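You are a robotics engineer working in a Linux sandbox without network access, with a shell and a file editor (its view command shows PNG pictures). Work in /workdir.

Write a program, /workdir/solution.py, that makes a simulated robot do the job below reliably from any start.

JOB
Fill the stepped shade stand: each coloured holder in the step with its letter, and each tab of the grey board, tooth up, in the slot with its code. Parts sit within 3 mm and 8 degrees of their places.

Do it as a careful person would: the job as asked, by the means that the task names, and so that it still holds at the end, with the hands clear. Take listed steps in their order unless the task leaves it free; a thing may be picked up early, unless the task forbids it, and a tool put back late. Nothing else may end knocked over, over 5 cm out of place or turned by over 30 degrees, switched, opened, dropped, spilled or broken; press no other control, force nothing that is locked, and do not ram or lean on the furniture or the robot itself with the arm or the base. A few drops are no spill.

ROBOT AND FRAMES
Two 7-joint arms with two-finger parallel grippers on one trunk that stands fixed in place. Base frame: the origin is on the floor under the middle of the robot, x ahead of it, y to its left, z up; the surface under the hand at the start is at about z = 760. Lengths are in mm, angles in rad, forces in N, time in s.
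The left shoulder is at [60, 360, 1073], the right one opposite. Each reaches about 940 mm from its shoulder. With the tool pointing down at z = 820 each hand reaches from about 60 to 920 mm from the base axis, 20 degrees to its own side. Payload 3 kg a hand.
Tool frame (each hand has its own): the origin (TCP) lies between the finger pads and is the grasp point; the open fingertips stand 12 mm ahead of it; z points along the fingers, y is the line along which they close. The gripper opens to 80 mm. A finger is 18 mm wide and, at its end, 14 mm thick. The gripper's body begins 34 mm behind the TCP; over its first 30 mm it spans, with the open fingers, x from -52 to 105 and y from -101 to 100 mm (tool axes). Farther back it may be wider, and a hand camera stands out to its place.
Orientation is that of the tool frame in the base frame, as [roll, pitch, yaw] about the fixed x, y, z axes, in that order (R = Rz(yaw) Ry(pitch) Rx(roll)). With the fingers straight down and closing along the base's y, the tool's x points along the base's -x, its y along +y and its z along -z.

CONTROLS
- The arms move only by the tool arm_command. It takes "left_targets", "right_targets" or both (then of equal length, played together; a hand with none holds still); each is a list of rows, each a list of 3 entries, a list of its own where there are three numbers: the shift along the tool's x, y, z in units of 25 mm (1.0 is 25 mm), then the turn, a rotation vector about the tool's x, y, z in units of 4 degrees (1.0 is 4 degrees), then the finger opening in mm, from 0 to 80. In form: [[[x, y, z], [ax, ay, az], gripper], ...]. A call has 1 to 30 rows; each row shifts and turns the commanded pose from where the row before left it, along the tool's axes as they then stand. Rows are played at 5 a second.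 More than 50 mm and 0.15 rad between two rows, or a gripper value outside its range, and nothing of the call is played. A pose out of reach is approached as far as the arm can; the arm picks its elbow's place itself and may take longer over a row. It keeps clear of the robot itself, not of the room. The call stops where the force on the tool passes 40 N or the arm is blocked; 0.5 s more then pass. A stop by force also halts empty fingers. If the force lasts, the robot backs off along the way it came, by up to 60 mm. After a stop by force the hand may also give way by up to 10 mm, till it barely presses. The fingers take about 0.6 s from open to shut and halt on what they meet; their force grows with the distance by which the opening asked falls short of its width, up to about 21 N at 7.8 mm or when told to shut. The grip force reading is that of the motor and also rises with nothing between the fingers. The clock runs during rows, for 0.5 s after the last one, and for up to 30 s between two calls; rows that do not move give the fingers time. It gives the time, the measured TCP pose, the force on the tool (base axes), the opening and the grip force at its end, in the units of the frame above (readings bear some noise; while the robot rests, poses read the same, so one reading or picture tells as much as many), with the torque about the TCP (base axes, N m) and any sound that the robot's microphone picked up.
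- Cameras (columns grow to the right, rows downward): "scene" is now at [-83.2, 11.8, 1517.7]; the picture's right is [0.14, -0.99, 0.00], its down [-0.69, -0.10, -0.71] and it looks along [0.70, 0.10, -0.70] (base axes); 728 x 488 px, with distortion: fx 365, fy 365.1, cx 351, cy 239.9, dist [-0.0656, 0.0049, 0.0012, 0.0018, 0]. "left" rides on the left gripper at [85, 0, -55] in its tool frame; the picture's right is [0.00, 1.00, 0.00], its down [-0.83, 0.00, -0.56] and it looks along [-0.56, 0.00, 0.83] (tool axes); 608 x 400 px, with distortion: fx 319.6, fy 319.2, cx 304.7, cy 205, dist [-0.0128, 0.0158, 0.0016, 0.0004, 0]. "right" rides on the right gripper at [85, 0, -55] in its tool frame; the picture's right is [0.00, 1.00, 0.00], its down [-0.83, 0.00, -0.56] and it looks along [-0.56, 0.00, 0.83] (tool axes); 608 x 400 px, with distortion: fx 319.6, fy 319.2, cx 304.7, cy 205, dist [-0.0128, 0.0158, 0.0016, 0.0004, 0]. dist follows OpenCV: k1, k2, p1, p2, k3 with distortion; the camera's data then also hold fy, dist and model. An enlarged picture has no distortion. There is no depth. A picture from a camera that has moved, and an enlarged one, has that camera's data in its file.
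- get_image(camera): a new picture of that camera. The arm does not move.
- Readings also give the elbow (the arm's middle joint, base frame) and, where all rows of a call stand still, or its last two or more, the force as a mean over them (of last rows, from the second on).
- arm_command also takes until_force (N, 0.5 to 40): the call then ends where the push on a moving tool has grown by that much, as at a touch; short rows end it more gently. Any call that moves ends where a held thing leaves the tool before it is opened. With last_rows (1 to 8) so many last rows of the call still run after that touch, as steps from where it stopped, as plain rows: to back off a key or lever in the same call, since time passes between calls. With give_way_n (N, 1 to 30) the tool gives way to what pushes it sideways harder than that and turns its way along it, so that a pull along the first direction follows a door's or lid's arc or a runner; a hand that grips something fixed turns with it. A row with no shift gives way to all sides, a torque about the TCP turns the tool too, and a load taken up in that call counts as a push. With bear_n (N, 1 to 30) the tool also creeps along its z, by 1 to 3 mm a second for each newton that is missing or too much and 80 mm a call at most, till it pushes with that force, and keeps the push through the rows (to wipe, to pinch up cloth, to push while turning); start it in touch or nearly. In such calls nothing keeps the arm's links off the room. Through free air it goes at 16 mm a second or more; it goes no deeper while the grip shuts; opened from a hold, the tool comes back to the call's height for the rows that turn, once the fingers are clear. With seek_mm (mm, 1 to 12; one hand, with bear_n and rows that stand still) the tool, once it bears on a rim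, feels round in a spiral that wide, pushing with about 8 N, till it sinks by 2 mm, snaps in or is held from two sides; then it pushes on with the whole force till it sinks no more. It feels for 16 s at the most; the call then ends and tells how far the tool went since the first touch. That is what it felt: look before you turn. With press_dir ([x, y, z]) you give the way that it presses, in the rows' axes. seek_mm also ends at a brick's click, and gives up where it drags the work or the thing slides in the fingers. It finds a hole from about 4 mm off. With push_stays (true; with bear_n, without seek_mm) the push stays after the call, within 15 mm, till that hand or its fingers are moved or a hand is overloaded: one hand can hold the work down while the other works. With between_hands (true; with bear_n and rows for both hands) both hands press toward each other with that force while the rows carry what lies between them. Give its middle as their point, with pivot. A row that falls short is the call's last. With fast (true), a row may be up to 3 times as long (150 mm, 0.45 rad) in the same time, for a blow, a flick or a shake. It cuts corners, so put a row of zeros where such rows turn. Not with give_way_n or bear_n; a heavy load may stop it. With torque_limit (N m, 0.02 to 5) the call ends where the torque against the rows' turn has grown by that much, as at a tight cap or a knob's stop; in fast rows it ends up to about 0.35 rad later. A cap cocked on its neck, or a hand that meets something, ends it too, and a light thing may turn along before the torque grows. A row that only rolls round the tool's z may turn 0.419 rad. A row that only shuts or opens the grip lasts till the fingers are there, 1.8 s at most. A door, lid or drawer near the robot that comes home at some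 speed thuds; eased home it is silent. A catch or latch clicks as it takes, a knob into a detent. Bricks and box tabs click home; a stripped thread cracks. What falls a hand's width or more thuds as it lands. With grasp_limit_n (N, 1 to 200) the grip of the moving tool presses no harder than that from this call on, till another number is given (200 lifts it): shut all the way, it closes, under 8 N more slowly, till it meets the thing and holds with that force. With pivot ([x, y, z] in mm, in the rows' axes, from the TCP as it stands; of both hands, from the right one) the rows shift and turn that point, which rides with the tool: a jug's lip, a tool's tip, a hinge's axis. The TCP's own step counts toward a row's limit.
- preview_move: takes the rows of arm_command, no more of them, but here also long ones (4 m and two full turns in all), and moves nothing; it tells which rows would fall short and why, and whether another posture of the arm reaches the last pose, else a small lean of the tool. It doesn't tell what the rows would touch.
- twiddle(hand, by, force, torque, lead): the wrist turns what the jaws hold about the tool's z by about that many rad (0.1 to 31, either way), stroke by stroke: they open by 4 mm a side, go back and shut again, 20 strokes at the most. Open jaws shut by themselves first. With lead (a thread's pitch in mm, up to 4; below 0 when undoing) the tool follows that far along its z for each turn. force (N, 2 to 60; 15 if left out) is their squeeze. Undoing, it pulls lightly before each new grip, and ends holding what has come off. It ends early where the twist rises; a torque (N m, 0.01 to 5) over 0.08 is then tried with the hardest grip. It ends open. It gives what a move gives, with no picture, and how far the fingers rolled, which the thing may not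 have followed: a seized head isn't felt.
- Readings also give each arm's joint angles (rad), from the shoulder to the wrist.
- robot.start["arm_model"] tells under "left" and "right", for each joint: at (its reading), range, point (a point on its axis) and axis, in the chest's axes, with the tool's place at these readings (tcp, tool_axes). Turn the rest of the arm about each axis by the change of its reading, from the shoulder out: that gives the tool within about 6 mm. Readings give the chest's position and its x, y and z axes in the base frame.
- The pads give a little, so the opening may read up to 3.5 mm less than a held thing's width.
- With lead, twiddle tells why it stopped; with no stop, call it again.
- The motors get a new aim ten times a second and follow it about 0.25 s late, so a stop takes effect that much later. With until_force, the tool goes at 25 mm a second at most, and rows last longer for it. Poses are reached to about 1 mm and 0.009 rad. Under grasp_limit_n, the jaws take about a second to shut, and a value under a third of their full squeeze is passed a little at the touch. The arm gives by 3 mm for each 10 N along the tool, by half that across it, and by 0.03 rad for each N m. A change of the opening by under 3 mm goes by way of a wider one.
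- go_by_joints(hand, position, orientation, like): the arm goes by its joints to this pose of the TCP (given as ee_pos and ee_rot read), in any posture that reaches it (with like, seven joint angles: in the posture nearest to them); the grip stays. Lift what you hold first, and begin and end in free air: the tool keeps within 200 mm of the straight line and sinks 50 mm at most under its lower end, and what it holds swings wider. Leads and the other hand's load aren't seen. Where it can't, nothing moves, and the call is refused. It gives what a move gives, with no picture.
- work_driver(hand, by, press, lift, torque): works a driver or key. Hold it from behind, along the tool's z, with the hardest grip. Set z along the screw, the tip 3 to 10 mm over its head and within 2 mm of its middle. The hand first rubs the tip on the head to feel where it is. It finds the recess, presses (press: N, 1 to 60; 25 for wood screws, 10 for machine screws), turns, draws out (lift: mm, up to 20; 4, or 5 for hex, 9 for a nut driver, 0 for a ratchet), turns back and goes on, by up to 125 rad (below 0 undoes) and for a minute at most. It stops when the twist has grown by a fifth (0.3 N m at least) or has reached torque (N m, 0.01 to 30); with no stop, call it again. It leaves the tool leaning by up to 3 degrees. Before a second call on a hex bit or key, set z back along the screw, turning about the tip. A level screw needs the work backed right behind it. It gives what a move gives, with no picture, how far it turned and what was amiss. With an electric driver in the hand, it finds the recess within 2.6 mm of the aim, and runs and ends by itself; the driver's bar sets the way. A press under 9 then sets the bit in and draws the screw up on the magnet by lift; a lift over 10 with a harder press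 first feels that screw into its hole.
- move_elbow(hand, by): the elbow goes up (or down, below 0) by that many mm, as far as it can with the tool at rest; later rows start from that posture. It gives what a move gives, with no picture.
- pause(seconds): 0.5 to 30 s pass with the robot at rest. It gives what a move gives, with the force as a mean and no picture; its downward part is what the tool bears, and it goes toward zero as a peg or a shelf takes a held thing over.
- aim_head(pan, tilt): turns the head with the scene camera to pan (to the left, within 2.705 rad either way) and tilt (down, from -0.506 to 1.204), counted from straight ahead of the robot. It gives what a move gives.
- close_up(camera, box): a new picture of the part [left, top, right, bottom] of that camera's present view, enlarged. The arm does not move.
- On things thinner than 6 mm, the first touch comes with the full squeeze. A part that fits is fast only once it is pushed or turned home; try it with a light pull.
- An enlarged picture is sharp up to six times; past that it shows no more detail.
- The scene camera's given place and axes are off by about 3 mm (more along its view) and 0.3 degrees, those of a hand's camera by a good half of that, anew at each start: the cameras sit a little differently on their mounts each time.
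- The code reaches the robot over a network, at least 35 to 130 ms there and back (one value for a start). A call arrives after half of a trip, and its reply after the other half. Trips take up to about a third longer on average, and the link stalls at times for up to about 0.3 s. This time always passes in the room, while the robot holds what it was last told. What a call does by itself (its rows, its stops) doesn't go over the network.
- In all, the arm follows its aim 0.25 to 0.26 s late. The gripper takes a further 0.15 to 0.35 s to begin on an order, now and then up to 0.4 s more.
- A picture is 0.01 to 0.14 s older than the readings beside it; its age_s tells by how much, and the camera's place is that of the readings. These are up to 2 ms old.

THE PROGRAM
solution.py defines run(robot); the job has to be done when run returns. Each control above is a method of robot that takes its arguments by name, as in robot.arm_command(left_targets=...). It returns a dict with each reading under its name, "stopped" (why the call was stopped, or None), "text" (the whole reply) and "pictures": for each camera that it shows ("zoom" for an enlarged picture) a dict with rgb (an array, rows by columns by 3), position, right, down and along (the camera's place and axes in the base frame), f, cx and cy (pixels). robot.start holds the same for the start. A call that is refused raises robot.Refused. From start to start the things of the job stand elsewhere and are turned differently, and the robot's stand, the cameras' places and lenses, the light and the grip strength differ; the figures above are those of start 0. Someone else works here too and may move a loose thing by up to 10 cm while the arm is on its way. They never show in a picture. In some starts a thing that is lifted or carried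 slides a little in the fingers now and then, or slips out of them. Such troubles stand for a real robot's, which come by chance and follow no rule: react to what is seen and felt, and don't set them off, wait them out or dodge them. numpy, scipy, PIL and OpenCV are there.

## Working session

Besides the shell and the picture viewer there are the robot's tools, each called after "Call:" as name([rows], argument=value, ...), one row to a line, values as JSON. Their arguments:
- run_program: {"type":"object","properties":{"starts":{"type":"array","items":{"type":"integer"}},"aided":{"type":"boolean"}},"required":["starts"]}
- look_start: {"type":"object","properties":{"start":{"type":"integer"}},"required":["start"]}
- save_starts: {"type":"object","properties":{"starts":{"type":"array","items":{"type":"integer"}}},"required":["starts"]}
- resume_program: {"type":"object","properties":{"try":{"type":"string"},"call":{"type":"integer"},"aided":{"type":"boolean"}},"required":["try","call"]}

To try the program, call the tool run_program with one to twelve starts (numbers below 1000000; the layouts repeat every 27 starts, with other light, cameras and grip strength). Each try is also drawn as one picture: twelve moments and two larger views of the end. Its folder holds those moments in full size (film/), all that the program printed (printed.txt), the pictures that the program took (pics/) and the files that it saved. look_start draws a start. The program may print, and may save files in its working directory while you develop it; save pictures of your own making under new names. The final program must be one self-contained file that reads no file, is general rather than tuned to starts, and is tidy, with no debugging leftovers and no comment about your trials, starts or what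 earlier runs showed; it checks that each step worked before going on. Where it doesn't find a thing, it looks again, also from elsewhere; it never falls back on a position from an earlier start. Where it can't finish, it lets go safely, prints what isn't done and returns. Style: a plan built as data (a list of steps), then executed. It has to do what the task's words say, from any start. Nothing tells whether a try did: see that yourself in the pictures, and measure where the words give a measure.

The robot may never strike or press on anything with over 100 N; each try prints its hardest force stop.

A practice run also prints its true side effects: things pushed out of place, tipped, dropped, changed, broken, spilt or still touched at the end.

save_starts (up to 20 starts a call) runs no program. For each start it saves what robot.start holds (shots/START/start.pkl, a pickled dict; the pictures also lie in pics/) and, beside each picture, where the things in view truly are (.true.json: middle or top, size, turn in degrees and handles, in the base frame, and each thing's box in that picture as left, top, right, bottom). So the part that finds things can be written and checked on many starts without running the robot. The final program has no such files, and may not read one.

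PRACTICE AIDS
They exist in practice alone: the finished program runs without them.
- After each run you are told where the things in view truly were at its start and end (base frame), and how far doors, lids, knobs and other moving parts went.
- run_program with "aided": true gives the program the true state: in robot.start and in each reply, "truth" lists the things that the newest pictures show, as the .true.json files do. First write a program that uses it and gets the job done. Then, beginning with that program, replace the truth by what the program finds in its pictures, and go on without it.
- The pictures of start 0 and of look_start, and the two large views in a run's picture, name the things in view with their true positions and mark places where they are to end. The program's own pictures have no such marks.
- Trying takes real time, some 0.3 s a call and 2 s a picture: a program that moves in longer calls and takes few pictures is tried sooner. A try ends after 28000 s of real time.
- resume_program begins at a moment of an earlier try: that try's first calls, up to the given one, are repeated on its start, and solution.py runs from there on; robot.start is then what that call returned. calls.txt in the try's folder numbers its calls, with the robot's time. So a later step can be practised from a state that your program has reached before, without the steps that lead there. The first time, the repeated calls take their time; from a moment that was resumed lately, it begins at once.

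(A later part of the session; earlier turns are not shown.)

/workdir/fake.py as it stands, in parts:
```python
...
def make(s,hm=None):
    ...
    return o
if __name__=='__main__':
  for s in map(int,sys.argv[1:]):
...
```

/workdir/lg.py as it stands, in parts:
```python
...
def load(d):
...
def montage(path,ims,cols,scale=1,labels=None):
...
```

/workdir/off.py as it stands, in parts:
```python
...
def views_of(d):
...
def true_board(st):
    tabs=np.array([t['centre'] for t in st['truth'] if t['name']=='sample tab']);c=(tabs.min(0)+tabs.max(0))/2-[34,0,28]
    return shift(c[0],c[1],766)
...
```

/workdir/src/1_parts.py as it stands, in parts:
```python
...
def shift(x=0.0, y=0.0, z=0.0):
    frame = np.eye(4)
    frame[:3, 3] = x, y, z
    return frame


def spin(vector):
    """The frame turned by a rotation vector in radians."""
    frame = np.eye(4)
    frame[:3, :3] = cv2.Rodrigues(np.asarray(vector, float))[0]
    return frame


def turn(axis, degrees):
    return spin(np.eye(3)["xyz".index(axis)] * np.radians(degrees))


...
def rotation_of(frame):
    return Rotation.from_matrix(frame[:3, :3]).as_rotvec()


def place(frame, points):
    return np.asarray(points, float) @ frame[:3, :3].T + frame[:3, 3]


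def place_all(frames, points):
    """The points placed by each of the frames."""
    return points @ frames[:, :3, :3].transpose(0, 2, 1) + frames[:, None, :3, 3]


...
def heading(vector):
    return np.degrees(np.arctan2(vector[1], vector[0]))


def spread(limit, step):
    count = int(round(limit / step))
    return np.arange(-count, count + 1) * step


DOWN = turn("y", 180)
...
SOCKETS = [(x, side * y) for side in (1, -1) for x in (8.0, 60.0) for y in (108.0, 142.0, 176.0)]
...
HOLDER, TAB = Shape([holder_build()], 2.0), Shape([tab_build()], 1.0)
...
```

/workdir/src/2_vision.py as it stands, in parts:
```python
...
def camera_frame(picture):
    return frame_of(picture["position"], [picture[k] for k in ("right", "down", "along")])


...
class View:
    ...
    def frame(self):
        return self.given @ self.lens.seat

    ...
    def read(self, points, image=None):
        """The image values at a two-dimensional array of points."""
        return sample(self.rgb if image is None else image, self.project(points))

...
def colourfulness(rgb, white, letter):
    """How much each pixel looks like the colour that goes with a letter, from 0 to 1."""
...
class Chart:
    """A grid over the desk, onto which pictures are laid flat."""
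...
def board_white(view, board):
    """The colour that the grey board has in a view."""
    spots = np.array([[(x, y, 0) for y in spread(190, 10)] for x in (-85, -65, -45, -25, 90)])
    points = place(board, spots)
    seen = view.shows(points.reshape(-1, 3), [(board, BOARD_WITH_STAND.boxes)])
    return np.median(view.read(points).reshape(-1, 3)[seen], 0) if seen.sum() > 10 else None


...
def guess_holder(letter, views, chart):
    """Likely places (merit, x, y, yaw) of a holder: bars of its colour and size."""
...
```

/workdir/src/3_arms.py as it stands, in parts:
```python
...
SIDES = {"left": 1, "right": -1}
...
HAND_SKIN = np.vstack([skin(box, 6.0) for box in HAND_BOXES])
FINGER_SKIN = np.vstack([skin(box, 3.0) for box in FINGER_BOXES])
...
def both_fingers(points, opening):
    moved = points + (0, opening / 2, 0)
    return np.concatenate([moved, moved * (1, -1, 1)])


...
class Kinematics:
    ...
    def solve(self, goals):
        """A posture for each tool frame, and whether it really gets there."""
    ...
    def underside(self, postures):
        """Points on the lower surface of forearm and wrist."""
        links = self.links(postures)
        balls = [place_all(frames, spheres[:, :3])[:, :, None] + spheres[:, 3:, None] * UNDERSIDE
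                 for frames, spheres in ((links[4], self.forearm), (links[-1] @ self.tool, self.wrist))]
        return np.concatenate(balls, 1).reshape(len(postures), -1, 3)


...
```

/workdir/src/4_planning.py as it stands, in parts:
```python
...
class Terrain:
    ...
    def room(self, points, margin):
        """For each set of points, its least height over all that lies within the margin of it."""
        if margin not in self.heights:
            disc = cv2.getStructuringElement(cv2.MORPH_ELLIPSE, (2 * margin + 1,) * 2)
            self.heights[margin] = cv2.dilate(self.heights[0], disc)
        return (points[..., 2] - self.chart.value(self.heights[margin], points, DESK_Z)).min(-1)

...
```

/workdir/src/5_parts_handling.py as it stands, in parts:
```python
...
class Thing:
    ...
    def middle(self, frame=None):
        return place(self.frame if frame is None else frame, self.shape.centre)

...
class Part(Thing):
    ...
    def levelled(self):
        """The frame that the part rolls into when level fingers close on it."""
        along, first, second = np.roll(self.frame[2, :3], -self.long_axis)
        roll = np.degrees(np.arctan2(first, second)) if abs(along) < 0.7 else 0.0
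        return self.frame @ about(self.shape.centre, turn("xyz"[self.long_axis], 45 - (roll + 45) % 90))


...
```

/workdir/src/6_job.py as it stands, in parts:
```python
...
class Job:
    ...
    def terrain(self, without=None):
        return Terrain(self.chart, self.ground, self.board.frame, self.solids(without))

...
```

View /workdir/v/a.png

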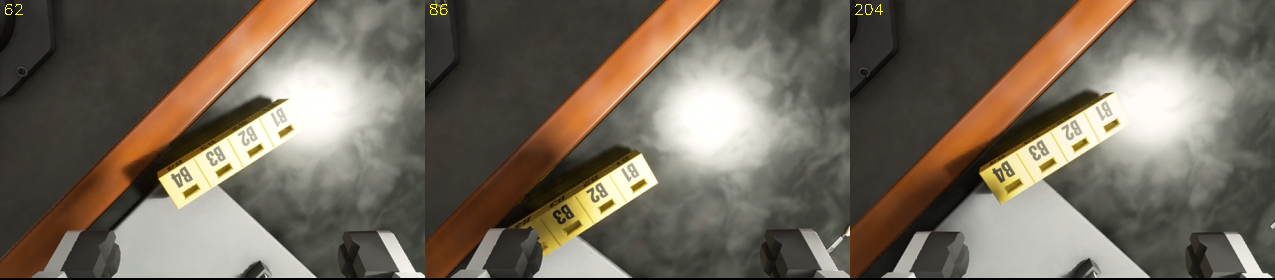

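```bash
cd /workdir; python3 - <<'E'
import lg
L=lg.load('/workdir/runs/013_start0')
for i in (128,129,130,131,132,133,144,145,146,150,151,152):
    n,kw,r=L[i]
    s=sorted([tuple(t['centre']) for t in r.get('truth') or [] if t['name']=='sample tab' and t['centre'][1]>230 ])
    print(i,n,r.get('left_ee_pos'),r.get('left_ee_rot'),s)
E
cat > t13.py <<'E'
exec(open('off.py').read())
d=sys.argv[1];st,lens,V=views_of(d);B=true_board(st)
A=V['all']
for k in lens: print(k,[v.call for v in V[k]][:14])
v=A[62];v.lens.white=board_white(A[54],B);print(v.lens.white)
spot=np.array([554.9,237.9,778])
ch=Chart(spot,130,130,3.)
print(guess_holder('B',[v],ch))
lg.montage('v/a.png',[v.rgb,255*colourfulness(v.rgb,v.lens.white,'B')],2)
E
python3 t13.py runs/013_start3
```

```text
128 arm_command [646.8, 252.5, 849.3] [-3.14, 0.0, 1.574] [(648.0, 252.0, 794.0), (648.0, 286.0, 794.0), (700.0, 252.0, 794.0), (700.0, 286.0, 794.0)]
129 close_up None None [(648.0, 252.0, 794.0), (648.0, 286.0, 794.0), (700.0, 252.0, 794.0), (700.0, 286.0, 794.0)]
130 arm_command [649.2, 251.4, 800.8] [3.141, 0.0, 1.574] [(648.0, 252.0, 794.0), (648.0, 286.0, 794.0), (700.0, 252.0, 794.0), (700.0, 286.0, 794.0)]
131 arm_command [647.0, 252.2, 802.4] [3.141, 0.0, 1.574] [(648.0, 252.0, 794.0), (648.0, 286.0, 794.0), (700.0, 252.0, 794.0), (700.0, 286.0, 794.0)]
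132 arm_command [647.3, 252.2, 802.7] [3.141, 0.0, 1.574] [(647.0, 252.0, 795.0), (648.0, 286.0, 794.0), (700.0, 252.0, 794.0), (700.0, 286.0, 794.0)]
133 arm_command [646.6, 253.4, 847.1] [-3.14, 0.0, 1.574] [(647.0, 253.0, 839.0), (648.0, 286.0, 794.0), (700.0, 252.0, 794.0), (700.0, 286.0, 794.0)]
144 arm_command [697.4, 285.1, 847.1] [3.14, 0.005, 1.579] [(648.0, 286.0, 794.0), (700.0, 252.0, 794.0), (700.0, 286.0, 794.0)]
145 close_up None None [(648.0, 286.0, 794.0), (700.0, 252.0, 794.0), (700.0, 286.0, 794.0)]
146 arm_command [700.0, 286.6, 801.7] [3.141, -0.002, 1.574] [(648.0, 286.0, 794.0), (700.0, 252.0, 794.0), (700.0, 286.0, 794.0)]
150 arm_command [699.1, 286.6, 802.0] [3.141, -0.002, 1.574] [(648.0, 286.0, 794.0), (700.0, 252.0, 794.0), (700.0, 286.0, 794.0)]
151 arm_command [699.4, 286.3, 802.3] [3.141, 0.005, 1.574] [(648.0, 286.0, 794.0), (699.0, 286.0, 795.0), (700.0, 252.0, 794.0)]
152 arm_command [698.9, 286.4, 848.1] [3.141, 0.005, 1.574] [(648.0, 286.0, 794.0), (699.0, 286.0, 841.0), (700.0, 252.0, 794.0)]
scene [3, 4, 5, 64, 102, 143, 202, 223]
left [8, 10, 13, 16, 19, 47, 50, 52, 54, 56, 58, 60, 62, 74]
right [24, 27, 29, 31, 33, 36, 39, 41, 43, 67, 69, 90, 92, 94]
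[145.34 147.97 146.85]
[(np.float32(0.58776337), np.float64(548.9), np.float64(234.9), np.int64(6)), (np.float32(0.21192946), np.float64(542.9), np.float64(174.9), np.int64(168))]
```

View /workdir/v/a.png

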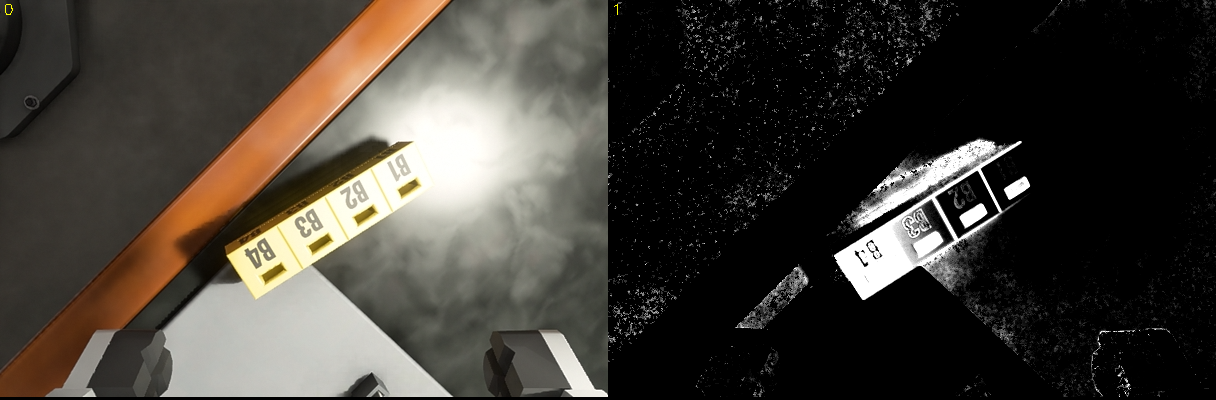

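```bash
cd /workdir; cat > t14.py <<'E'
exec(open('off.py').read())
d=sys.argv[1];side=sys.argv[2];a,b=map(int,sys.argv[3:5])
L=lg.load(d)
def P(r):
    p=shift(*r[side+'_ee_pos']);p[:3,:3]=Rotation.from_euler('xyz',r[side+'_ee_rot']).as_matrix();return p
C=P(L[0][2]);last=C;lq=np.array(L[0][2][side+'_joint angles'])
for i,(n,kw,r) in enumerate(L[1:],1):
    if side+'_ee_pos' not in r: continue
    rows=kw.get(side+'_targets')
    if not rows: continue
    C0=C;M=last
    for s,w,g in rows:
        T=shift(*np.multiply(s,25))@spin(np.radians(np.multiply(w,4)));C=C@T;M=M@T
    p=P(r);q=np.array(r[side+'_joint angles'])
    if a<=i<=b: print(i,len(rows),'cmd',(C-C0)[:3,3],'moved',(p-last)[:3,3],'err',(p-C)[:3,3],np.degrees(rotation_of(p@inv(C))),'dq',((q-lq)*1000).round().astype(int),'STOP' if r['stopped'] else '')
    last=p;lq=q
    if r['stopped'] or 'out of reach' in r['text'] or n!='arm_command': C=p
E
python3 t14.py runs/013_start12 left 226 300
```

```text
228 22 cmd [-98.57  15.11 -39.85] moved [-99.9  15.4 -41.9] err [ 2.05 -1.69 -5.45] [-0.16 -0.07 -0.09] dq [ -169  -272   201   684  -639  -303 -1817] 
230 9 cmd [  1.39   0.19 -42.9 ] moved [  1.6   1.2 -41.8] err [ 2.26 -0.68 -4.34] [ 0.01 -0.04  0.08] dq [ 33  73 -44 -28 -33 -46  16] 
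231 2 cmd [-0.2  -0.96 -1.1 ] moved [-0.1 -1.2 -0.8] err [ 2.36 -0.92 -4.04] [ 0.17 -0.06 -0.27] dq [ 2  4  0 -1 -2  0 -7] 
232 1 cmd [0. 0. 0.] moved [-0.2  0.2  0.1] err [ 2.16 -0.72 -3.94] [-0.29  0.01 -0.27] dq [-7  0  5  3  3 -7 -5] 
233 5 cmd [ 0.02 -0.01 45.  ] moved [-1.5  0.5 44.6] err [ 0.65 -0.21 -4.34] [-0.29  0.01 -0.27] dq [-26 -84  35  28  40  54 -18] 
235 7 cmd [  -4.42 -102.32    0.16] moved [  -4.6 -102.6    2.6] err [ 0.47 -0.5  -1.9 ] [-0.01  0.1   0.12] dq [ 389   40 -277 -206  248   42  -29] 
237 3 cmd [ -2.27  -2.84 -10.98] moved [ -1.5  -3.  -11.5] err [ 1.24 -0.66 -2.42] [ 0.19 -0.15 -0.14] dq [ 14  23 -11 -10  -7  -5  24] 
238 2 cmd [-0.66  0.13  0.42] moved [ 0.3 -1.  -1. ] err [ 2.2  -1.79 -3.84] [-0.17  0.18  0.1 ] dq [-4  5  5 -9 11  4  0] 
239 2 cmd [-0.67  0.71  0.91] moved [0.  1.6 0.5] err [ 2.87 -0.9  -4.25] [ 0.15  0.29 -0.3 ] dq [ 2  0 -3  0 -5  7 -5] 
240 2 cmd [-0.67 -0.26  0.61] moved [-1.1 -0.3  0.8] err [ 2.44 -0.93 -4.05] [-0.02  0.14 -0.15] dq [ -2  -9   0  14   1 -14   7] 
241 6 cmd [  0.04  -0.01 -13.78] moved [ -0.7  -0.4 -14.4] err [ 1.7  -1.32 -4.68] [-0.02  0.02 -0.15] dq [  6  23  -5  -2  -7 -23   3] 
242 1 cmd [0. 0. 0.] moved [-0.1  0.1 -0.1] err [ 1.6  -1.22 -4.78] [-0.02  0.02 -0.15] dq [0 0 0 0 0 2 0] 
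243 4 cmd [-0.08  0.01 45.  ] moved [-0.9  0.6 45.4] err [ 0.78 -0.64 -4.38] [-0.02  0.14 -0.15] dq [-13 -78  17  16  19  62  -7] 
245 14 cmd [-17.94 -10.42  23.4 ] moved [-17.  -11.1  23.5] err [ 1.72 -1.32 -4.27] [ 0.04  0.16 -0.05] dq [ 316 -109 -333   96   41  -54 1426] 
247 14 cmd [ 79.62  81.25 -45.95] moved [ 80.   81.3 -44.8] err [ 2.1  -1.27 -3.13] [-0.01  0.16 -0.07] dq [ -401   231   310  -264   -41    95 -1569] 
249 10 cmd [ -0.9   0.1 -46. ] moved [ -0.9  -0.3 -47.8] err [ 2.1  -1.67 -4.93] [-0.02  0.26 -0.02] dq [ 10  80 -15 -15 -12 -63   6] 
250 2 cmd [-0.07  0.4   1.8 ] moved [-0.3  1.1  2.2] err [ 1.86 -0.97 -4.53] [-0.03  0.36  0.03] dq [-1 -7  2  5  0  0  0] 
251 2 cmd [ 0.19 -0.56 -0.32] moved [ 0.  -1.1  0. ] err [ 1.67 -1.51 -4.21] [-0.03 -0.02  0.07] dq [  1  -3  -4   9  -3 -14   5] 
252 1 cmd [0. 0. 0.] moved [-1.   0.2  0.1] err [ 0.67 -1.31 -4.11] [-0.03 -0.08 -0.38] dq [-1 -4  2  7 -2 -2 -7] 
253 5 cmd [-0.06 -0.02 45.  ] moved [ 1.7 -0.7 44.5] err [ 2.44 -1.99 -4.61] [ 0.08  0.03 -0.38] dq [ -7 -70  14   7  14  65  -7] 
254 5 cmd [-20.33 -94.19  10.06] moved [-21.6 -93.5  10.6] err [ 1.16 -1.3  -4.07] [-0.12  0.17 -0.06] dq [ 141   86   10 -189   -2  104   89] 
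256 3 cmd [-1.34 -0.65 -7.94] moved [-2.3 -0.3 -7.9] err [ 0.21 -0.95 -4.03] [-0.1  -0.01 -0.35] dq [  7   2 -10  19  -8 -22  28] 
257 2 cmd [ 0.75 -0.28 -0.03] moved [ 1.  -1.  -1.1] err [ 0.45 -1.68 -5.1 ] [ 0.02 -0.1  -0.07] dq [  4   7  -2 -12   1   3   8] 
258 2 cmd [-0.04  0.39  0.64] moved [0. 1. 1.] err [ 0.49 -1.07 -4.74] [-0.01 -0.17  0.01] dq [-2 -4  0  5  0  0 -1] 
259 6 cmd [ -0.01   0.01 -13.93] moved [  0.   -0.7 -14. ] err [ 0.5  -1.77 -4.81] [-0.13 -0.17  0.01] dq [  2  23  -2  -3  -1 -21   0] 
260 1 cmd [0. 0. 0.] moved [ 0.7  1.  -0.7] err [ 1.2  -0.77 -5.51] [-0.07  0.3   0.07] dq [ -2   7   2 -14   5  14  -6] 
261 4 cmd [-0.02 -0.04 45.  ] moved [-2.8  0.9 46.5] err [-1.58  0.17 -4.01] [-0.07  0.3   0.07] dq [ -9 -82  12  30  10  53  -1] 
262 14 cmd [-19.26 -10.66  23.28] moved [-15.4 -11.7  23.6] err [ 2.28 -0.87 -3.68] [-0.18  0.22 -0.23] dq [ 251 -121 -310  129   60  -77 1413] 
264 14 cmd [-10.35 173.49 -57.72] moved [-10.  173.2 -58.5] err [ 2.63 -1.16 -4.46] [-0.1  -0.18 -0.27] dq [ -619  -141   394   490    34  -314 -1659] 
266 10 cmd [ -1.7    0.31 -45.12] moved [ -2.7   1.6 -44.9] err [ 1.64  0.13 -4.25] [-0.12  0.09 -0.42] dq [ 14  80 -23 -10 -19 -60   3] 
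267 2 cmd [ 0.97 -1.35 -0.23] moved [ 0.4 -1.1 -0.1] err [ 1.07  0.38 -4.12] [-0.13  0.08 -0.25] dq [ 5  0 -3  1 -1 -9  9] 
268 1 cmd [0. 0. 0.] moved [0. 0. 0.] err [ 1.07  0.38 -4.12] [-0.13  0.08 -0.25] dq [-2  0  0  0  0  0  0] 
269 5 cmd [-0.05 -0.09 45.  ] moved [ 1.3 -0.5 45. ] err [ 2.42 -0.03 -4.12] [-0.13  0.08 -0.25] dq [-19 -82  28  11  24  72  -5] 
271 10 cmd [  29.56 -212.34    9.16] moved [  29.3 -213.5    8.6] err [ 2.17 -1.19 -4.68] [-0.14  0.   -0.13] dq [ 485  377 -204 -763  122  314  164] 
273 2 cmd [-0.81  0.62 -6.37] moved [-2.1  1.1 -6. ] err [ 0.87 -0.71 -4.32] [ 0.22  0.02 -0.02] dq [ -5 -16   3  49   2 -43  -4] 
274 2 cmd [ 1.04 -0.4  -0.28] moved [ 1.9 -1.  -0.4] err [ 1.73 -1.32 -4.43] [-0.01  0.16  0.04] dq [ -3   9   3 -12   3   0  -3] 
275 2 cmd [-0.36  0.3   0.03] moved [0.2 1.1 0.4] err [ 2.3  -0.51 -4.06] [-0.1   0.24  0.1 ] dq [-2 -3  0  5  0 -2 -2] 
276 2 cmd [-0.48 -0.36 -0.22] moved [-0.7 -0.5 -0.9] err [ 2.08 -0.65 -4.74] [-0.19  0.32  0.15] dq [ 0  0  0  2  0 -4  0] 
277 6 cmd [  0.04   0.02 -13.46] moved [ -0.6  -0.1 -12.7] err [ 1.44 -0.77 -3.98] [-0.19  0.21 -0.35] dq [  2  22   2  -7  -3 -14  -9] 
278 1 cmd [0. 0. 0.] moved [ 0.  -0.1  0. ] err [ 1.44 -0.87 -3.98] [-0.19  0.21 -0.35] dq [0 0 0 0 0 0 0] 
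279 4 cmd [-0.15 -0.11 45.  ] moved [-2.4 -1.  44.6] err [-0.82 -1.77 -4.38] [-0.14  0.32 -0.37] dq [ -4 -80   7  29   2  53  11] 
280 14 cmd [-18.52 -10.03  23.76] moved [-16.6  -9.1  24.2] err [ 1.11 -0.83 -3.95] [-0.08  0.07 -0.11] dq [ 299  -23 -370  -36  -13  113 1480] 
282 25 cmd [-350.6   536.01   34.32] moved [-349.6  537.1   36. ] err [ 2.1   0.26 -2.27] [-0.06  0.12 -0.2 ] dq [ -580 -1574  -379  1951  -371  -380 -1236] 
```

```bash
cd /workdir; cat > t15.py <<'E'
exec(open('off.py').read())
import scipy.signal
small=[];desc=[]
for d in glob.glob('runs/013_*'):
  L=lg.load(d)
  for side in SIDES:
    def P(r):
        p=shift(*r[side+'_ee_pos']);p[:3,:3]=Rotation.from_euler('xyz',r[side+'_ee_rot']).as_matrix();return p
    C=P(L[0][2]);segs=[[]]
    for i,(n,kw,r) in enumerate(L[1:],1):
        if side+'_ee_pos' not in r: continue
        rows=kw.get(side+'_targets')
        if n=='move_elbow' and kw['hand']==side: C=P(r);segs.append([]);continue
        if not rows: continue
        C0=C
        for s,w,g in rows: C=C@shift(*np.multiply(s,25))@spin(np.radians(np.multiply(w,4)))
        p=P(r)
        if r['stopped'] or 'out of reach' in r['text']: C=p;segs.append([]);continue
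        segs[-1].append((np.r_[(p-C)[:3,3]],(C-C0)[:3,3],kw.get('until_force'),len(rows)))
    for s in segs:
        if len(s)<12: continue
        E=np.array([x[0] for x in s]);E-=np.median(E,0)
        for k in range(1,len(s)):
            m=norm(s[k][1])
            if 0.01<m<3: small.append(np.r_[E[k-1],E[k],s[k][1]])
            if s[k][2]==4: desc.append(np.r_[E[k-1],E[k],s[k][1]])
for name,a in (('small',np.array(small)),('desc',np.array(desc))):
    print(name,len(a),'sd before',a[:,:3].std(0),'after',a[:,3:6].std(0),'mean after',a[:,3:6].mean(0),'slope',[round(np.polyfit(a[:,k],a[:,3+k],1)[0],2) for k in range(3)])
E
python3 t15.py; python3 lg.py runs/013_start12 2 1 119 106 293 99
```

```text
small 164 sd before [0.59 0.58 0.62] after [0.58 0.56 0.56] mean after [-0.01  0.01 -0.03] slope [np.float64(0.67), np.float64(0.53), np.float64(0.59)]
desc 31 sd before [0.48 0.58 0.55] after [0.39 0.56 0.6 ] mean after [-0.04  0.13 -0.  ] slope [np.float64(0.49), np.float64(0.5), np.float64(0.5)]
```

View /workdir/v/a.png

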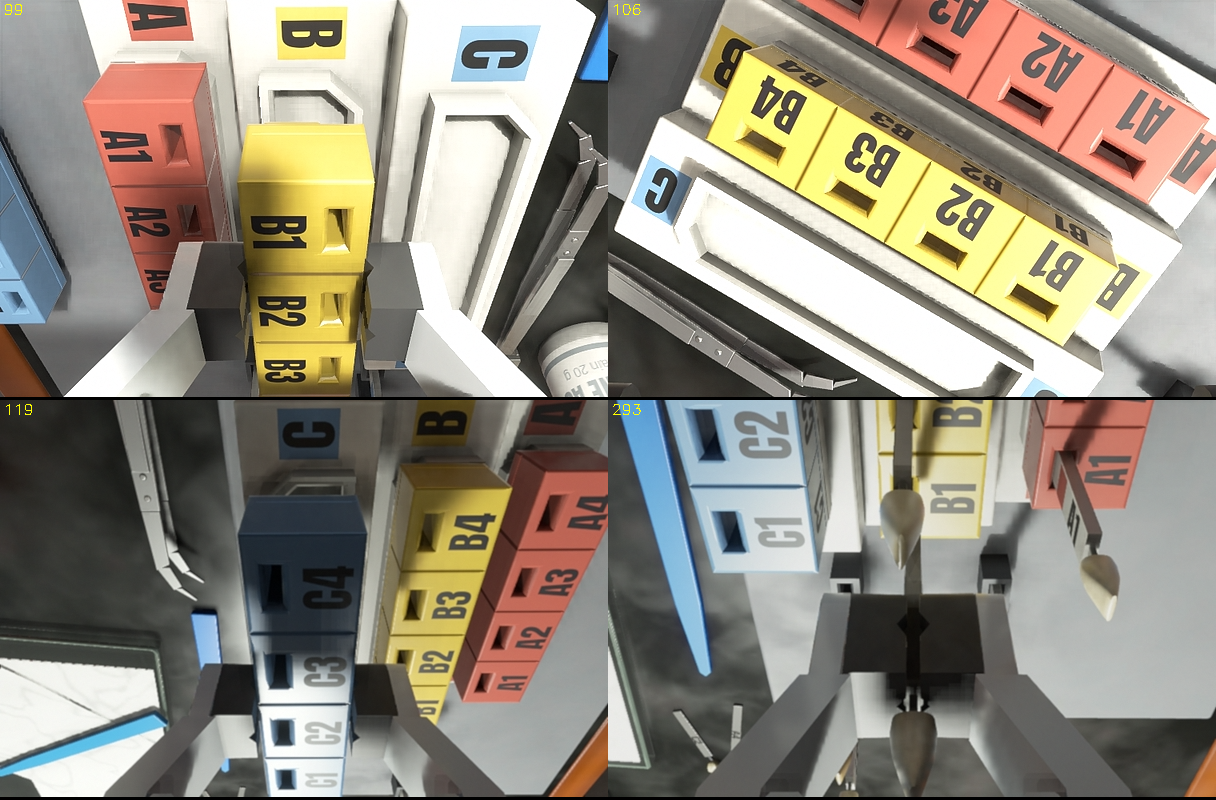

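```bash
cd /workdir; cat > t16.py <<'E'
exec(open('fake.py').read().split("if __name__")[0])
ims=[]
for s in range(27):
    j=make(s);B=j.board.frame
    im=np.zeros((400,608,3),np.uint8);k=0.6
    px=lambda x,y:(int(304-y*k),int(240-x*k))
    cv2.rectangle(im,px(-100,-205),px(100,205),(150,150,150),2);cv2.rectangle(im,px(-25,-68),px(89,68),(255,255,255),2)
    cv2.line(im,px(-145,-500),px(-145,500),(200,100,0),2)
    for x,y in SOCKETS: cv2.circle(im,px(x,y),4,(255,255,255),-1)
    for cx,cy,rr in [(48,-353,37),(156,-271,47),(167,-122,22),(147,-155,18),(258,-41,55)]: cv2.circle(im,px(cx,cy),int(rr*k),(255,100,200),2)
    for h in j.H:
        f=inv(B)@shift(*h['centre'])@turn('z',h['yaw']+90)
        c=place(f,[(-12,-50,0),(12,-50,0),(12,50,0),(-12,50,0)])
        cv2.fillConvexPoly(im,np.array([px(x,y) for x,y,_ in c]),(0,255,0) if h['tilt']<30 else (255,255,0))
    cv2.putText(im,f'{s} {B[0,3]:.0f},{B[1,3]:.0f}',(10,390),0,1.5,(255,255,255),3)
    ims.append(im)
lg.montage('v/a.png',ims,5,0.5,['']*27)
E
python3 t16.py
```

```text
(no output)
```

View /workdir/v/a.png

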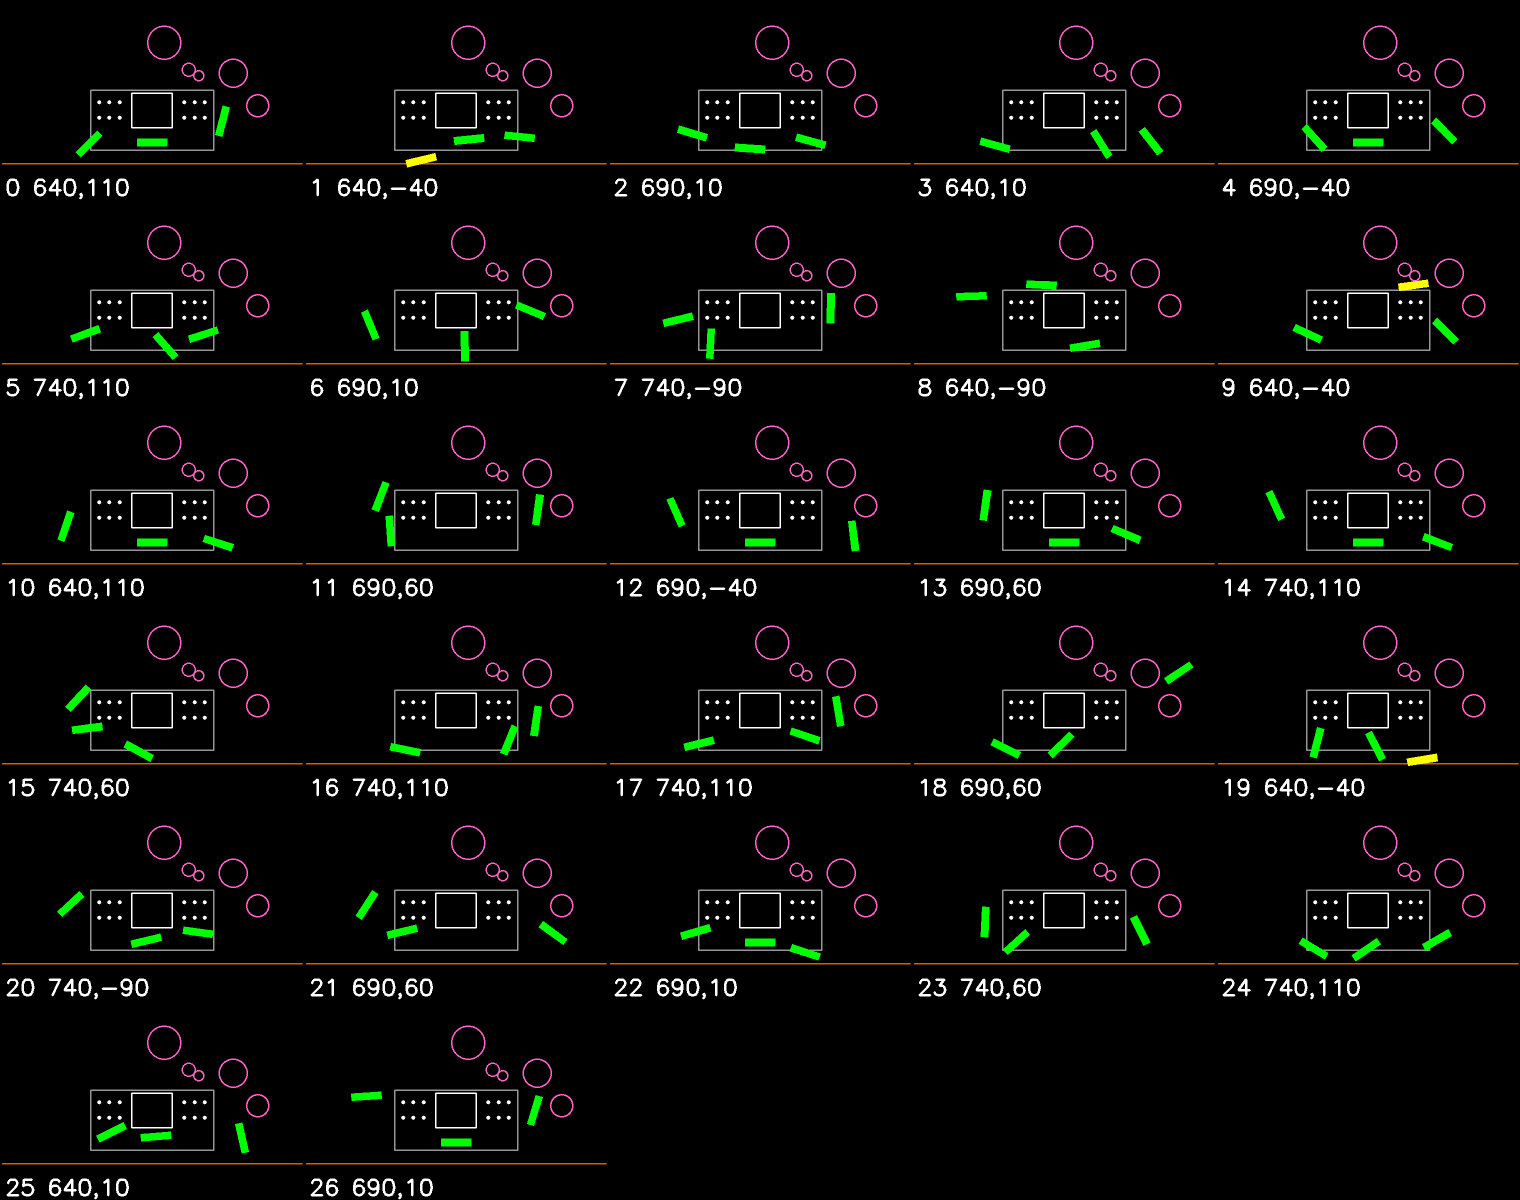

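```bash
cd /workdir; export OMP_NUM_THREADS=1; cat > t17.py <<'E'
exec(open('fake.py').read().split("if __name__")[0])
def grips():
    for flip, offset, lean, depth in itertools.product((-90, 90), (0, -20, 20, -37, 37,-44,44), spread(60, 7.5), (5,8,15)):
        rise = 12 * np.cos(np.radians(lean)) + 9 * abs(np.sin(np.radians(lean))) - depth
        yield (flip,offset,lean,depth),(shift(*HOLDER.centre) @ shift(0, offset, 12 + rise) @ turn("x", lean) @ turn("z", flip) @ DOWN)
G=list(grips());frames=np.array([g[1] for g in G])
for s in map(int,sys.argv[1:]):
    j=make(s);H=sorted(j.H,key=lambda h:h['centre'][1]);H=[H[0],H[2],H[1]]
    for l,h in zip('ABC',H): j.holders[l].frame=shift(*h['centre'])@turn('z',h['yaw']+90)@turn('y',h['tilt'] if h['tilt']>30 else 0)@shift(0,0,-12)
    part=j.holders['C' if s==9 else 'A'];ter=j.terrain(part)
    if s==9: part.frame=shift(*H[2]['centre'])@turn('z',H[2]['yaw']+90)@shift(0,0,-12)
    print(s,place(inv(j.board.frame),part.middle()),heading(part.frame[:,1]))
    tools=part.levelled()@frames
    fing=ter.room(place_all(tools,both_fingers(FINGER_SKIN,38)),1);hand=place_all(tools,HAND_SKIN)
    m=np.zeros(len(G))-1
    for mg in (0,2,4,6,8,12): m[ter.room(hand,mg)>min(mg,2)]=mg
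    for arm in j.arms:
        ps,re=arm.model.solve(tools);und=ter.room(arm.model.underside(ps),4)
        ok=(fing>.4)&(m>=0)
        good=ok&re&(und>2)
        print(' ',arm.side,'handfree',ok.sum(),'reach',(ok&re).sum(),'all',good.sum(),[(*map(float,G[k][0]),m[k]) for k in np.flatnonzero(good)[np.argsort(-m[good],kind='stable')][:6]])
        if arm.side=='right' and not good.any(): print('    ',[(*map(float,G[k][0]),m[k],re[k],und[k].round(),ps[k].round(1).tolist()) for k in np.flatnonzero(ok)[np.argsort(-m[ok],kind='stable')][:4]])
E
python3 t17.py 6 7 9 11 17 18 21 23 26 | sed 's/np.float64//g; s/np.True_/T/g; s/np.False_/F/g; s/\.0\b//g'
```

```text
6 [  31. -248.    9.] 67
  left handfree 0 reach 0 all 0 []
  right handfree 0 reach 0 all 0 []
     []
7 [  39. -236.    6.] -0.9999999999999992
  left handfree 46 reach 0 all 0 []
  right handfree 46 reach 0 all 0 []
     [(-90, -37, 45, 5, (12), F, (62), [0.1, 0.8, 0, 2, 0.2, -0.5, -3.2]), (-90, -37, 45, 8, (12), F, (59), [0.1, 0.8, 0, 2, 0.2, -0.5, -3.2]), (-90, -37, 52.5, 5, (12), F, (34), [0.1, 0.9, 0, 2, 0.1, -0.7, -3.2]), (-90, -37, 52.5, 8, (12), F, (31), [0.1, 0.9, 0, 2, 0.1, -0.7, -3.2])]
9 [ 116. -152.    7.] 98
  left handfree 0 reach 0 all 0 []
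  right handfree 0 reach 0 all 0 []
     []
11 [  34. -273.    6.] 172
  left handfree 53 reach 41 all 41 [(-90, 37, -30, 5, (12)), (-90, 44, -30, 5, (12)), (-90, 44, -30, 8, (12)), (-90, 44, -22.5, 5, (12)), (90, 37, -60, 5, (12)), (90, 37, -52.5, 5, (12))]
  right handfree 53 reach 29 all 29 [(90, 37, -60, 5, (12)), (90, 37, -52.5, 5, (12)), (90, 37, -52.5, 8, (12)), (90, 37, -45, 5, (12)), (90, 44, -60, 5, (12)), (90, 44, -52.5, 5, (12))]
17 [  29. -261.    6.] -170
  left handfree 14 reach 14 all 14 [(90, 37, -52.5, 5, (12)), (90, 44, -52.5, 5, (12)), (90, 44, -45, 5, (12)), (90, 44, -45, 8, (12)), (90, 37, -45, 5, (6)), (90, 37, -45, 8, (6))]
  right handfree 14 reach 0 all 0 []
     [(90, 37, -52.5, 5, (12), F, (34), [0.4, 0.9, 0, 1.9, 0.2, -0.6, -3.2]), (90, 44, -52.5, 5, (12), F, (34), [0.4, 0.9, 0, 2, 0.2, -0.7, -3.2]), (90, 44, -45, 5, (12), F, (63), [0.4, 0.9, 0, 2, 0.3, -0.5, -3.3]), (90, 44, -45, 8, (12), F, (60), [0.4, 0.9, 0, 2, 0.3, -0.5, -3.3])]
18 [ 157. -382.    6.] 124.00000000000003
  left handfree 178 reach 0 all 0 []
  right handfree 178 reach 32 all 0 []
     [(-90, 0, 52.5, 5, (12), F, (37), [-0.1, 1.3, 0, 0.8, 0.6, 1.7, 0.7]), (-90, 0, 52.5, 8, (12), F, (34), [-0.1, 1.3, 0, 0.8, 0.6, 1.7, 0.7]), (-90, 0, 60, 5, (12), F, (64), [-0.1, 1.3, 0, 0.8, 0.7, 1.8, 0.7]), (-90, -20, 37.5, 5, (12), F, (-9), [-0.1, 1.2, 0, 0.8, 0.5, 1.5, 0.8])]
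21 [ -44. -324.    6.] 54
  left handfree 98 reach 0 all 0 []
  right handfree 98 reach 89 all 89 [(-90, -20, 45, 5, (12)), (-90, -20, 45, 8, (12)), (-90, -20, 45, 15, (12)), (-90, -20, 52.5, 5, (12)), (-90, -20, 52.5, 8, (12)), (-90, -20, 60, 5, (12))]
23 [ -35. -254.    6.] 26
  left handfree 113 reach 0 all 0 []
  right handfree 113 reach 24 all 24 [(-90, -44, 7.5, 5, (12)), (-90, -44, 7.5, 8, (12)), (-90, -44, 7.5, 15, (12)), (90, -44, 7.5, 5, (12)), (90, -44, 7.5, 8, (12)), (90, -44, 7.5, 15, (12))]
26 [  32. -263.    6.] -17.000000000000025
  left handfree 48 reach 27 all 27 [(-90, -44, 45, 5, (6)), (-90, -44, 52.5, 5, (6)), (-90, -44, 60, 5, (6)), (-90, -37, 30, 5, (2)), (-90, -37, 45, 5, (2)), (-90, -37, 52.5, 5, (2))]
  right handfree 48 reach 34 all 31 [(-90, -44, 45, 5, (6)), (-90, -44, 52.5, 5, (6)), (-90, -44, 60, 5, (6)), (-90, -37, 45, 5, (2)), (-90, -37, 52.5, 5, (2)), (-90, -37, 52.5, 8, (2))]
```

```bash
cd /workdir; cat > t18.py <<'E'
exec(open('off.py').read())
d=sys.argv[1];L=lg.load(d);st,lens,V=views_of(d)
for i,v in V['all'].items():
    if v.tool is None or i>70: continue
    p=L[i][2]['pictures']['zoom'];D=inv(v.given)@camera_frame(p)
    print(i,D[:3,3],np.degrees(rotation_of(D)),{k:p[k] for k in p if k in('age_s',)},L[i-1][2]['text'][:0],L[i-1][2]['stopped'])
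print(L[55][2].keys(),L[55][2]['text'][:600])
print({k:v for k,v in p.items() if k!='rgb'})
E
python3 t18.py runs/013_start21;  python3 lg.py runs/013_start21 2 1 55 58 64 66
```

```text
10 [-0.76  0.38 -0.86] [-0.09  0.01 -0.02] {'age_s': 0.047}  None
12 [-0.25  0.36 -0.71] [-0.08 -0.08 -0.01] {'age_s': 0.042}  None
14 [-0.1  -0.02 -0.65] [-0.04 -0.12 -0.01] {'age_s': 0.02}  None
16 [ 0.29 -0.47 -0.72] [ 0.01 -0.02  0.02] {'age_s': 0.035}  None
18 [-0.31  0.57 -0.51] [-0.16  0.01 -0.03] {'age_s': 0.047}  None
22 [ 0.17 -0.52  1.35] [-0.07 -0.12 -0.01] {'age_s': 0.038}  None
24 [ 0.16 -0.62  1.34] [-0.09 -0.03 -0.04] {'age_s': 0.047}  None
27 [ 0.52 -0.32  0.85] [-0.14 -0.01  0.04] {'age_s': 0.044}  None
30 [ 0.39 -0.63  0.73] [-0.11  0.02  0.09] {'age_s': 0.027}  None
32 [-0.38 -0.51  0.89] [-0.01  0.01  0.07] {'age_s': 0.031}  None
35 [ 0.04 -0.9   0.63] [-0.07  0.02  0.03] {'age_s': 0.041}  None
38 [-0.52 -0.47  0.91] [-0.04  0.05  0.06] {'age_s': 0.035}  None
40 [-0.43 -0.36  0.9 ] [ 0.06 -0.04 -0.02] {'age_s': 0.034}  None
42 [ 0.36 -0.05  1.36] [-0.08 -0.07 -0.04] {'age_s': 0.038}  None
45 [ 0.17  0.7  -0.56] [-0.07  0.09  0.01] {'age_s': 0.046}  None
48 [-0.    0.29 -0.55] [-0.12  0.05  0.06] {'age_s': 0.03}  None
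50 [ 0.13  0.64 -0.68] [-0.17 -0.06  0.08] {'age_s': 0.042}  None
52 [-0.35 -0.23 -0.66] [-0.07 -0.05 -0.05] {'age_s': 0.046}  None
55 [-0.1   0.24 -0.84] [-0.05 -0.06  0.02] {'age_s': 0.033}  None
58 [-0.23  0.32 -0.83] [-0.14 -0.07 -0.02] {'age_s': 0.042}  None
60 [-0.37  0.5  -0.91] [-0.07 -0.07  0.02] {'age_s': 0.031}  None
62 [-0.3   0.29 -0.56] [-0.15 -0.04 -0.  ] {'age_s': 0.048}  None
64 [ 0.2   0.31 -1.06] [-0.12 -0.06 -0.05] {'age_s': 0.047}  None
66 [-0.13  0.38 -0.57] [-0.07 -0.09 -0.03] {'age_s': 0.027}  None
68 [ 0.22 -0.16 -0.53] [-0.07  0.07 -0.05] {'age_s': 0.036}  None
70 [-0.38  0.17 -0.97] [-0.11  0.01  0.03] {'age_s': 0.04}  None
dict_keys(['stopped', 'text', '2.37 times; it has an f, cx and cy of its own', 'truth', 'pictures']) 2.37 times; it has an f, cx and cy of its own
{'position': array([664.4, 353.3, 967.4]), 'right': array([0.67, 0.71, 0.22]), 'down': array([ 0.67, -0.71,  0.22]), 'along': array([ 0.31, -0.  , -0.95]), 'f': 421.0, 'cx': 328.8, 'cy': 214.7, 'age_s': 0.04}
```

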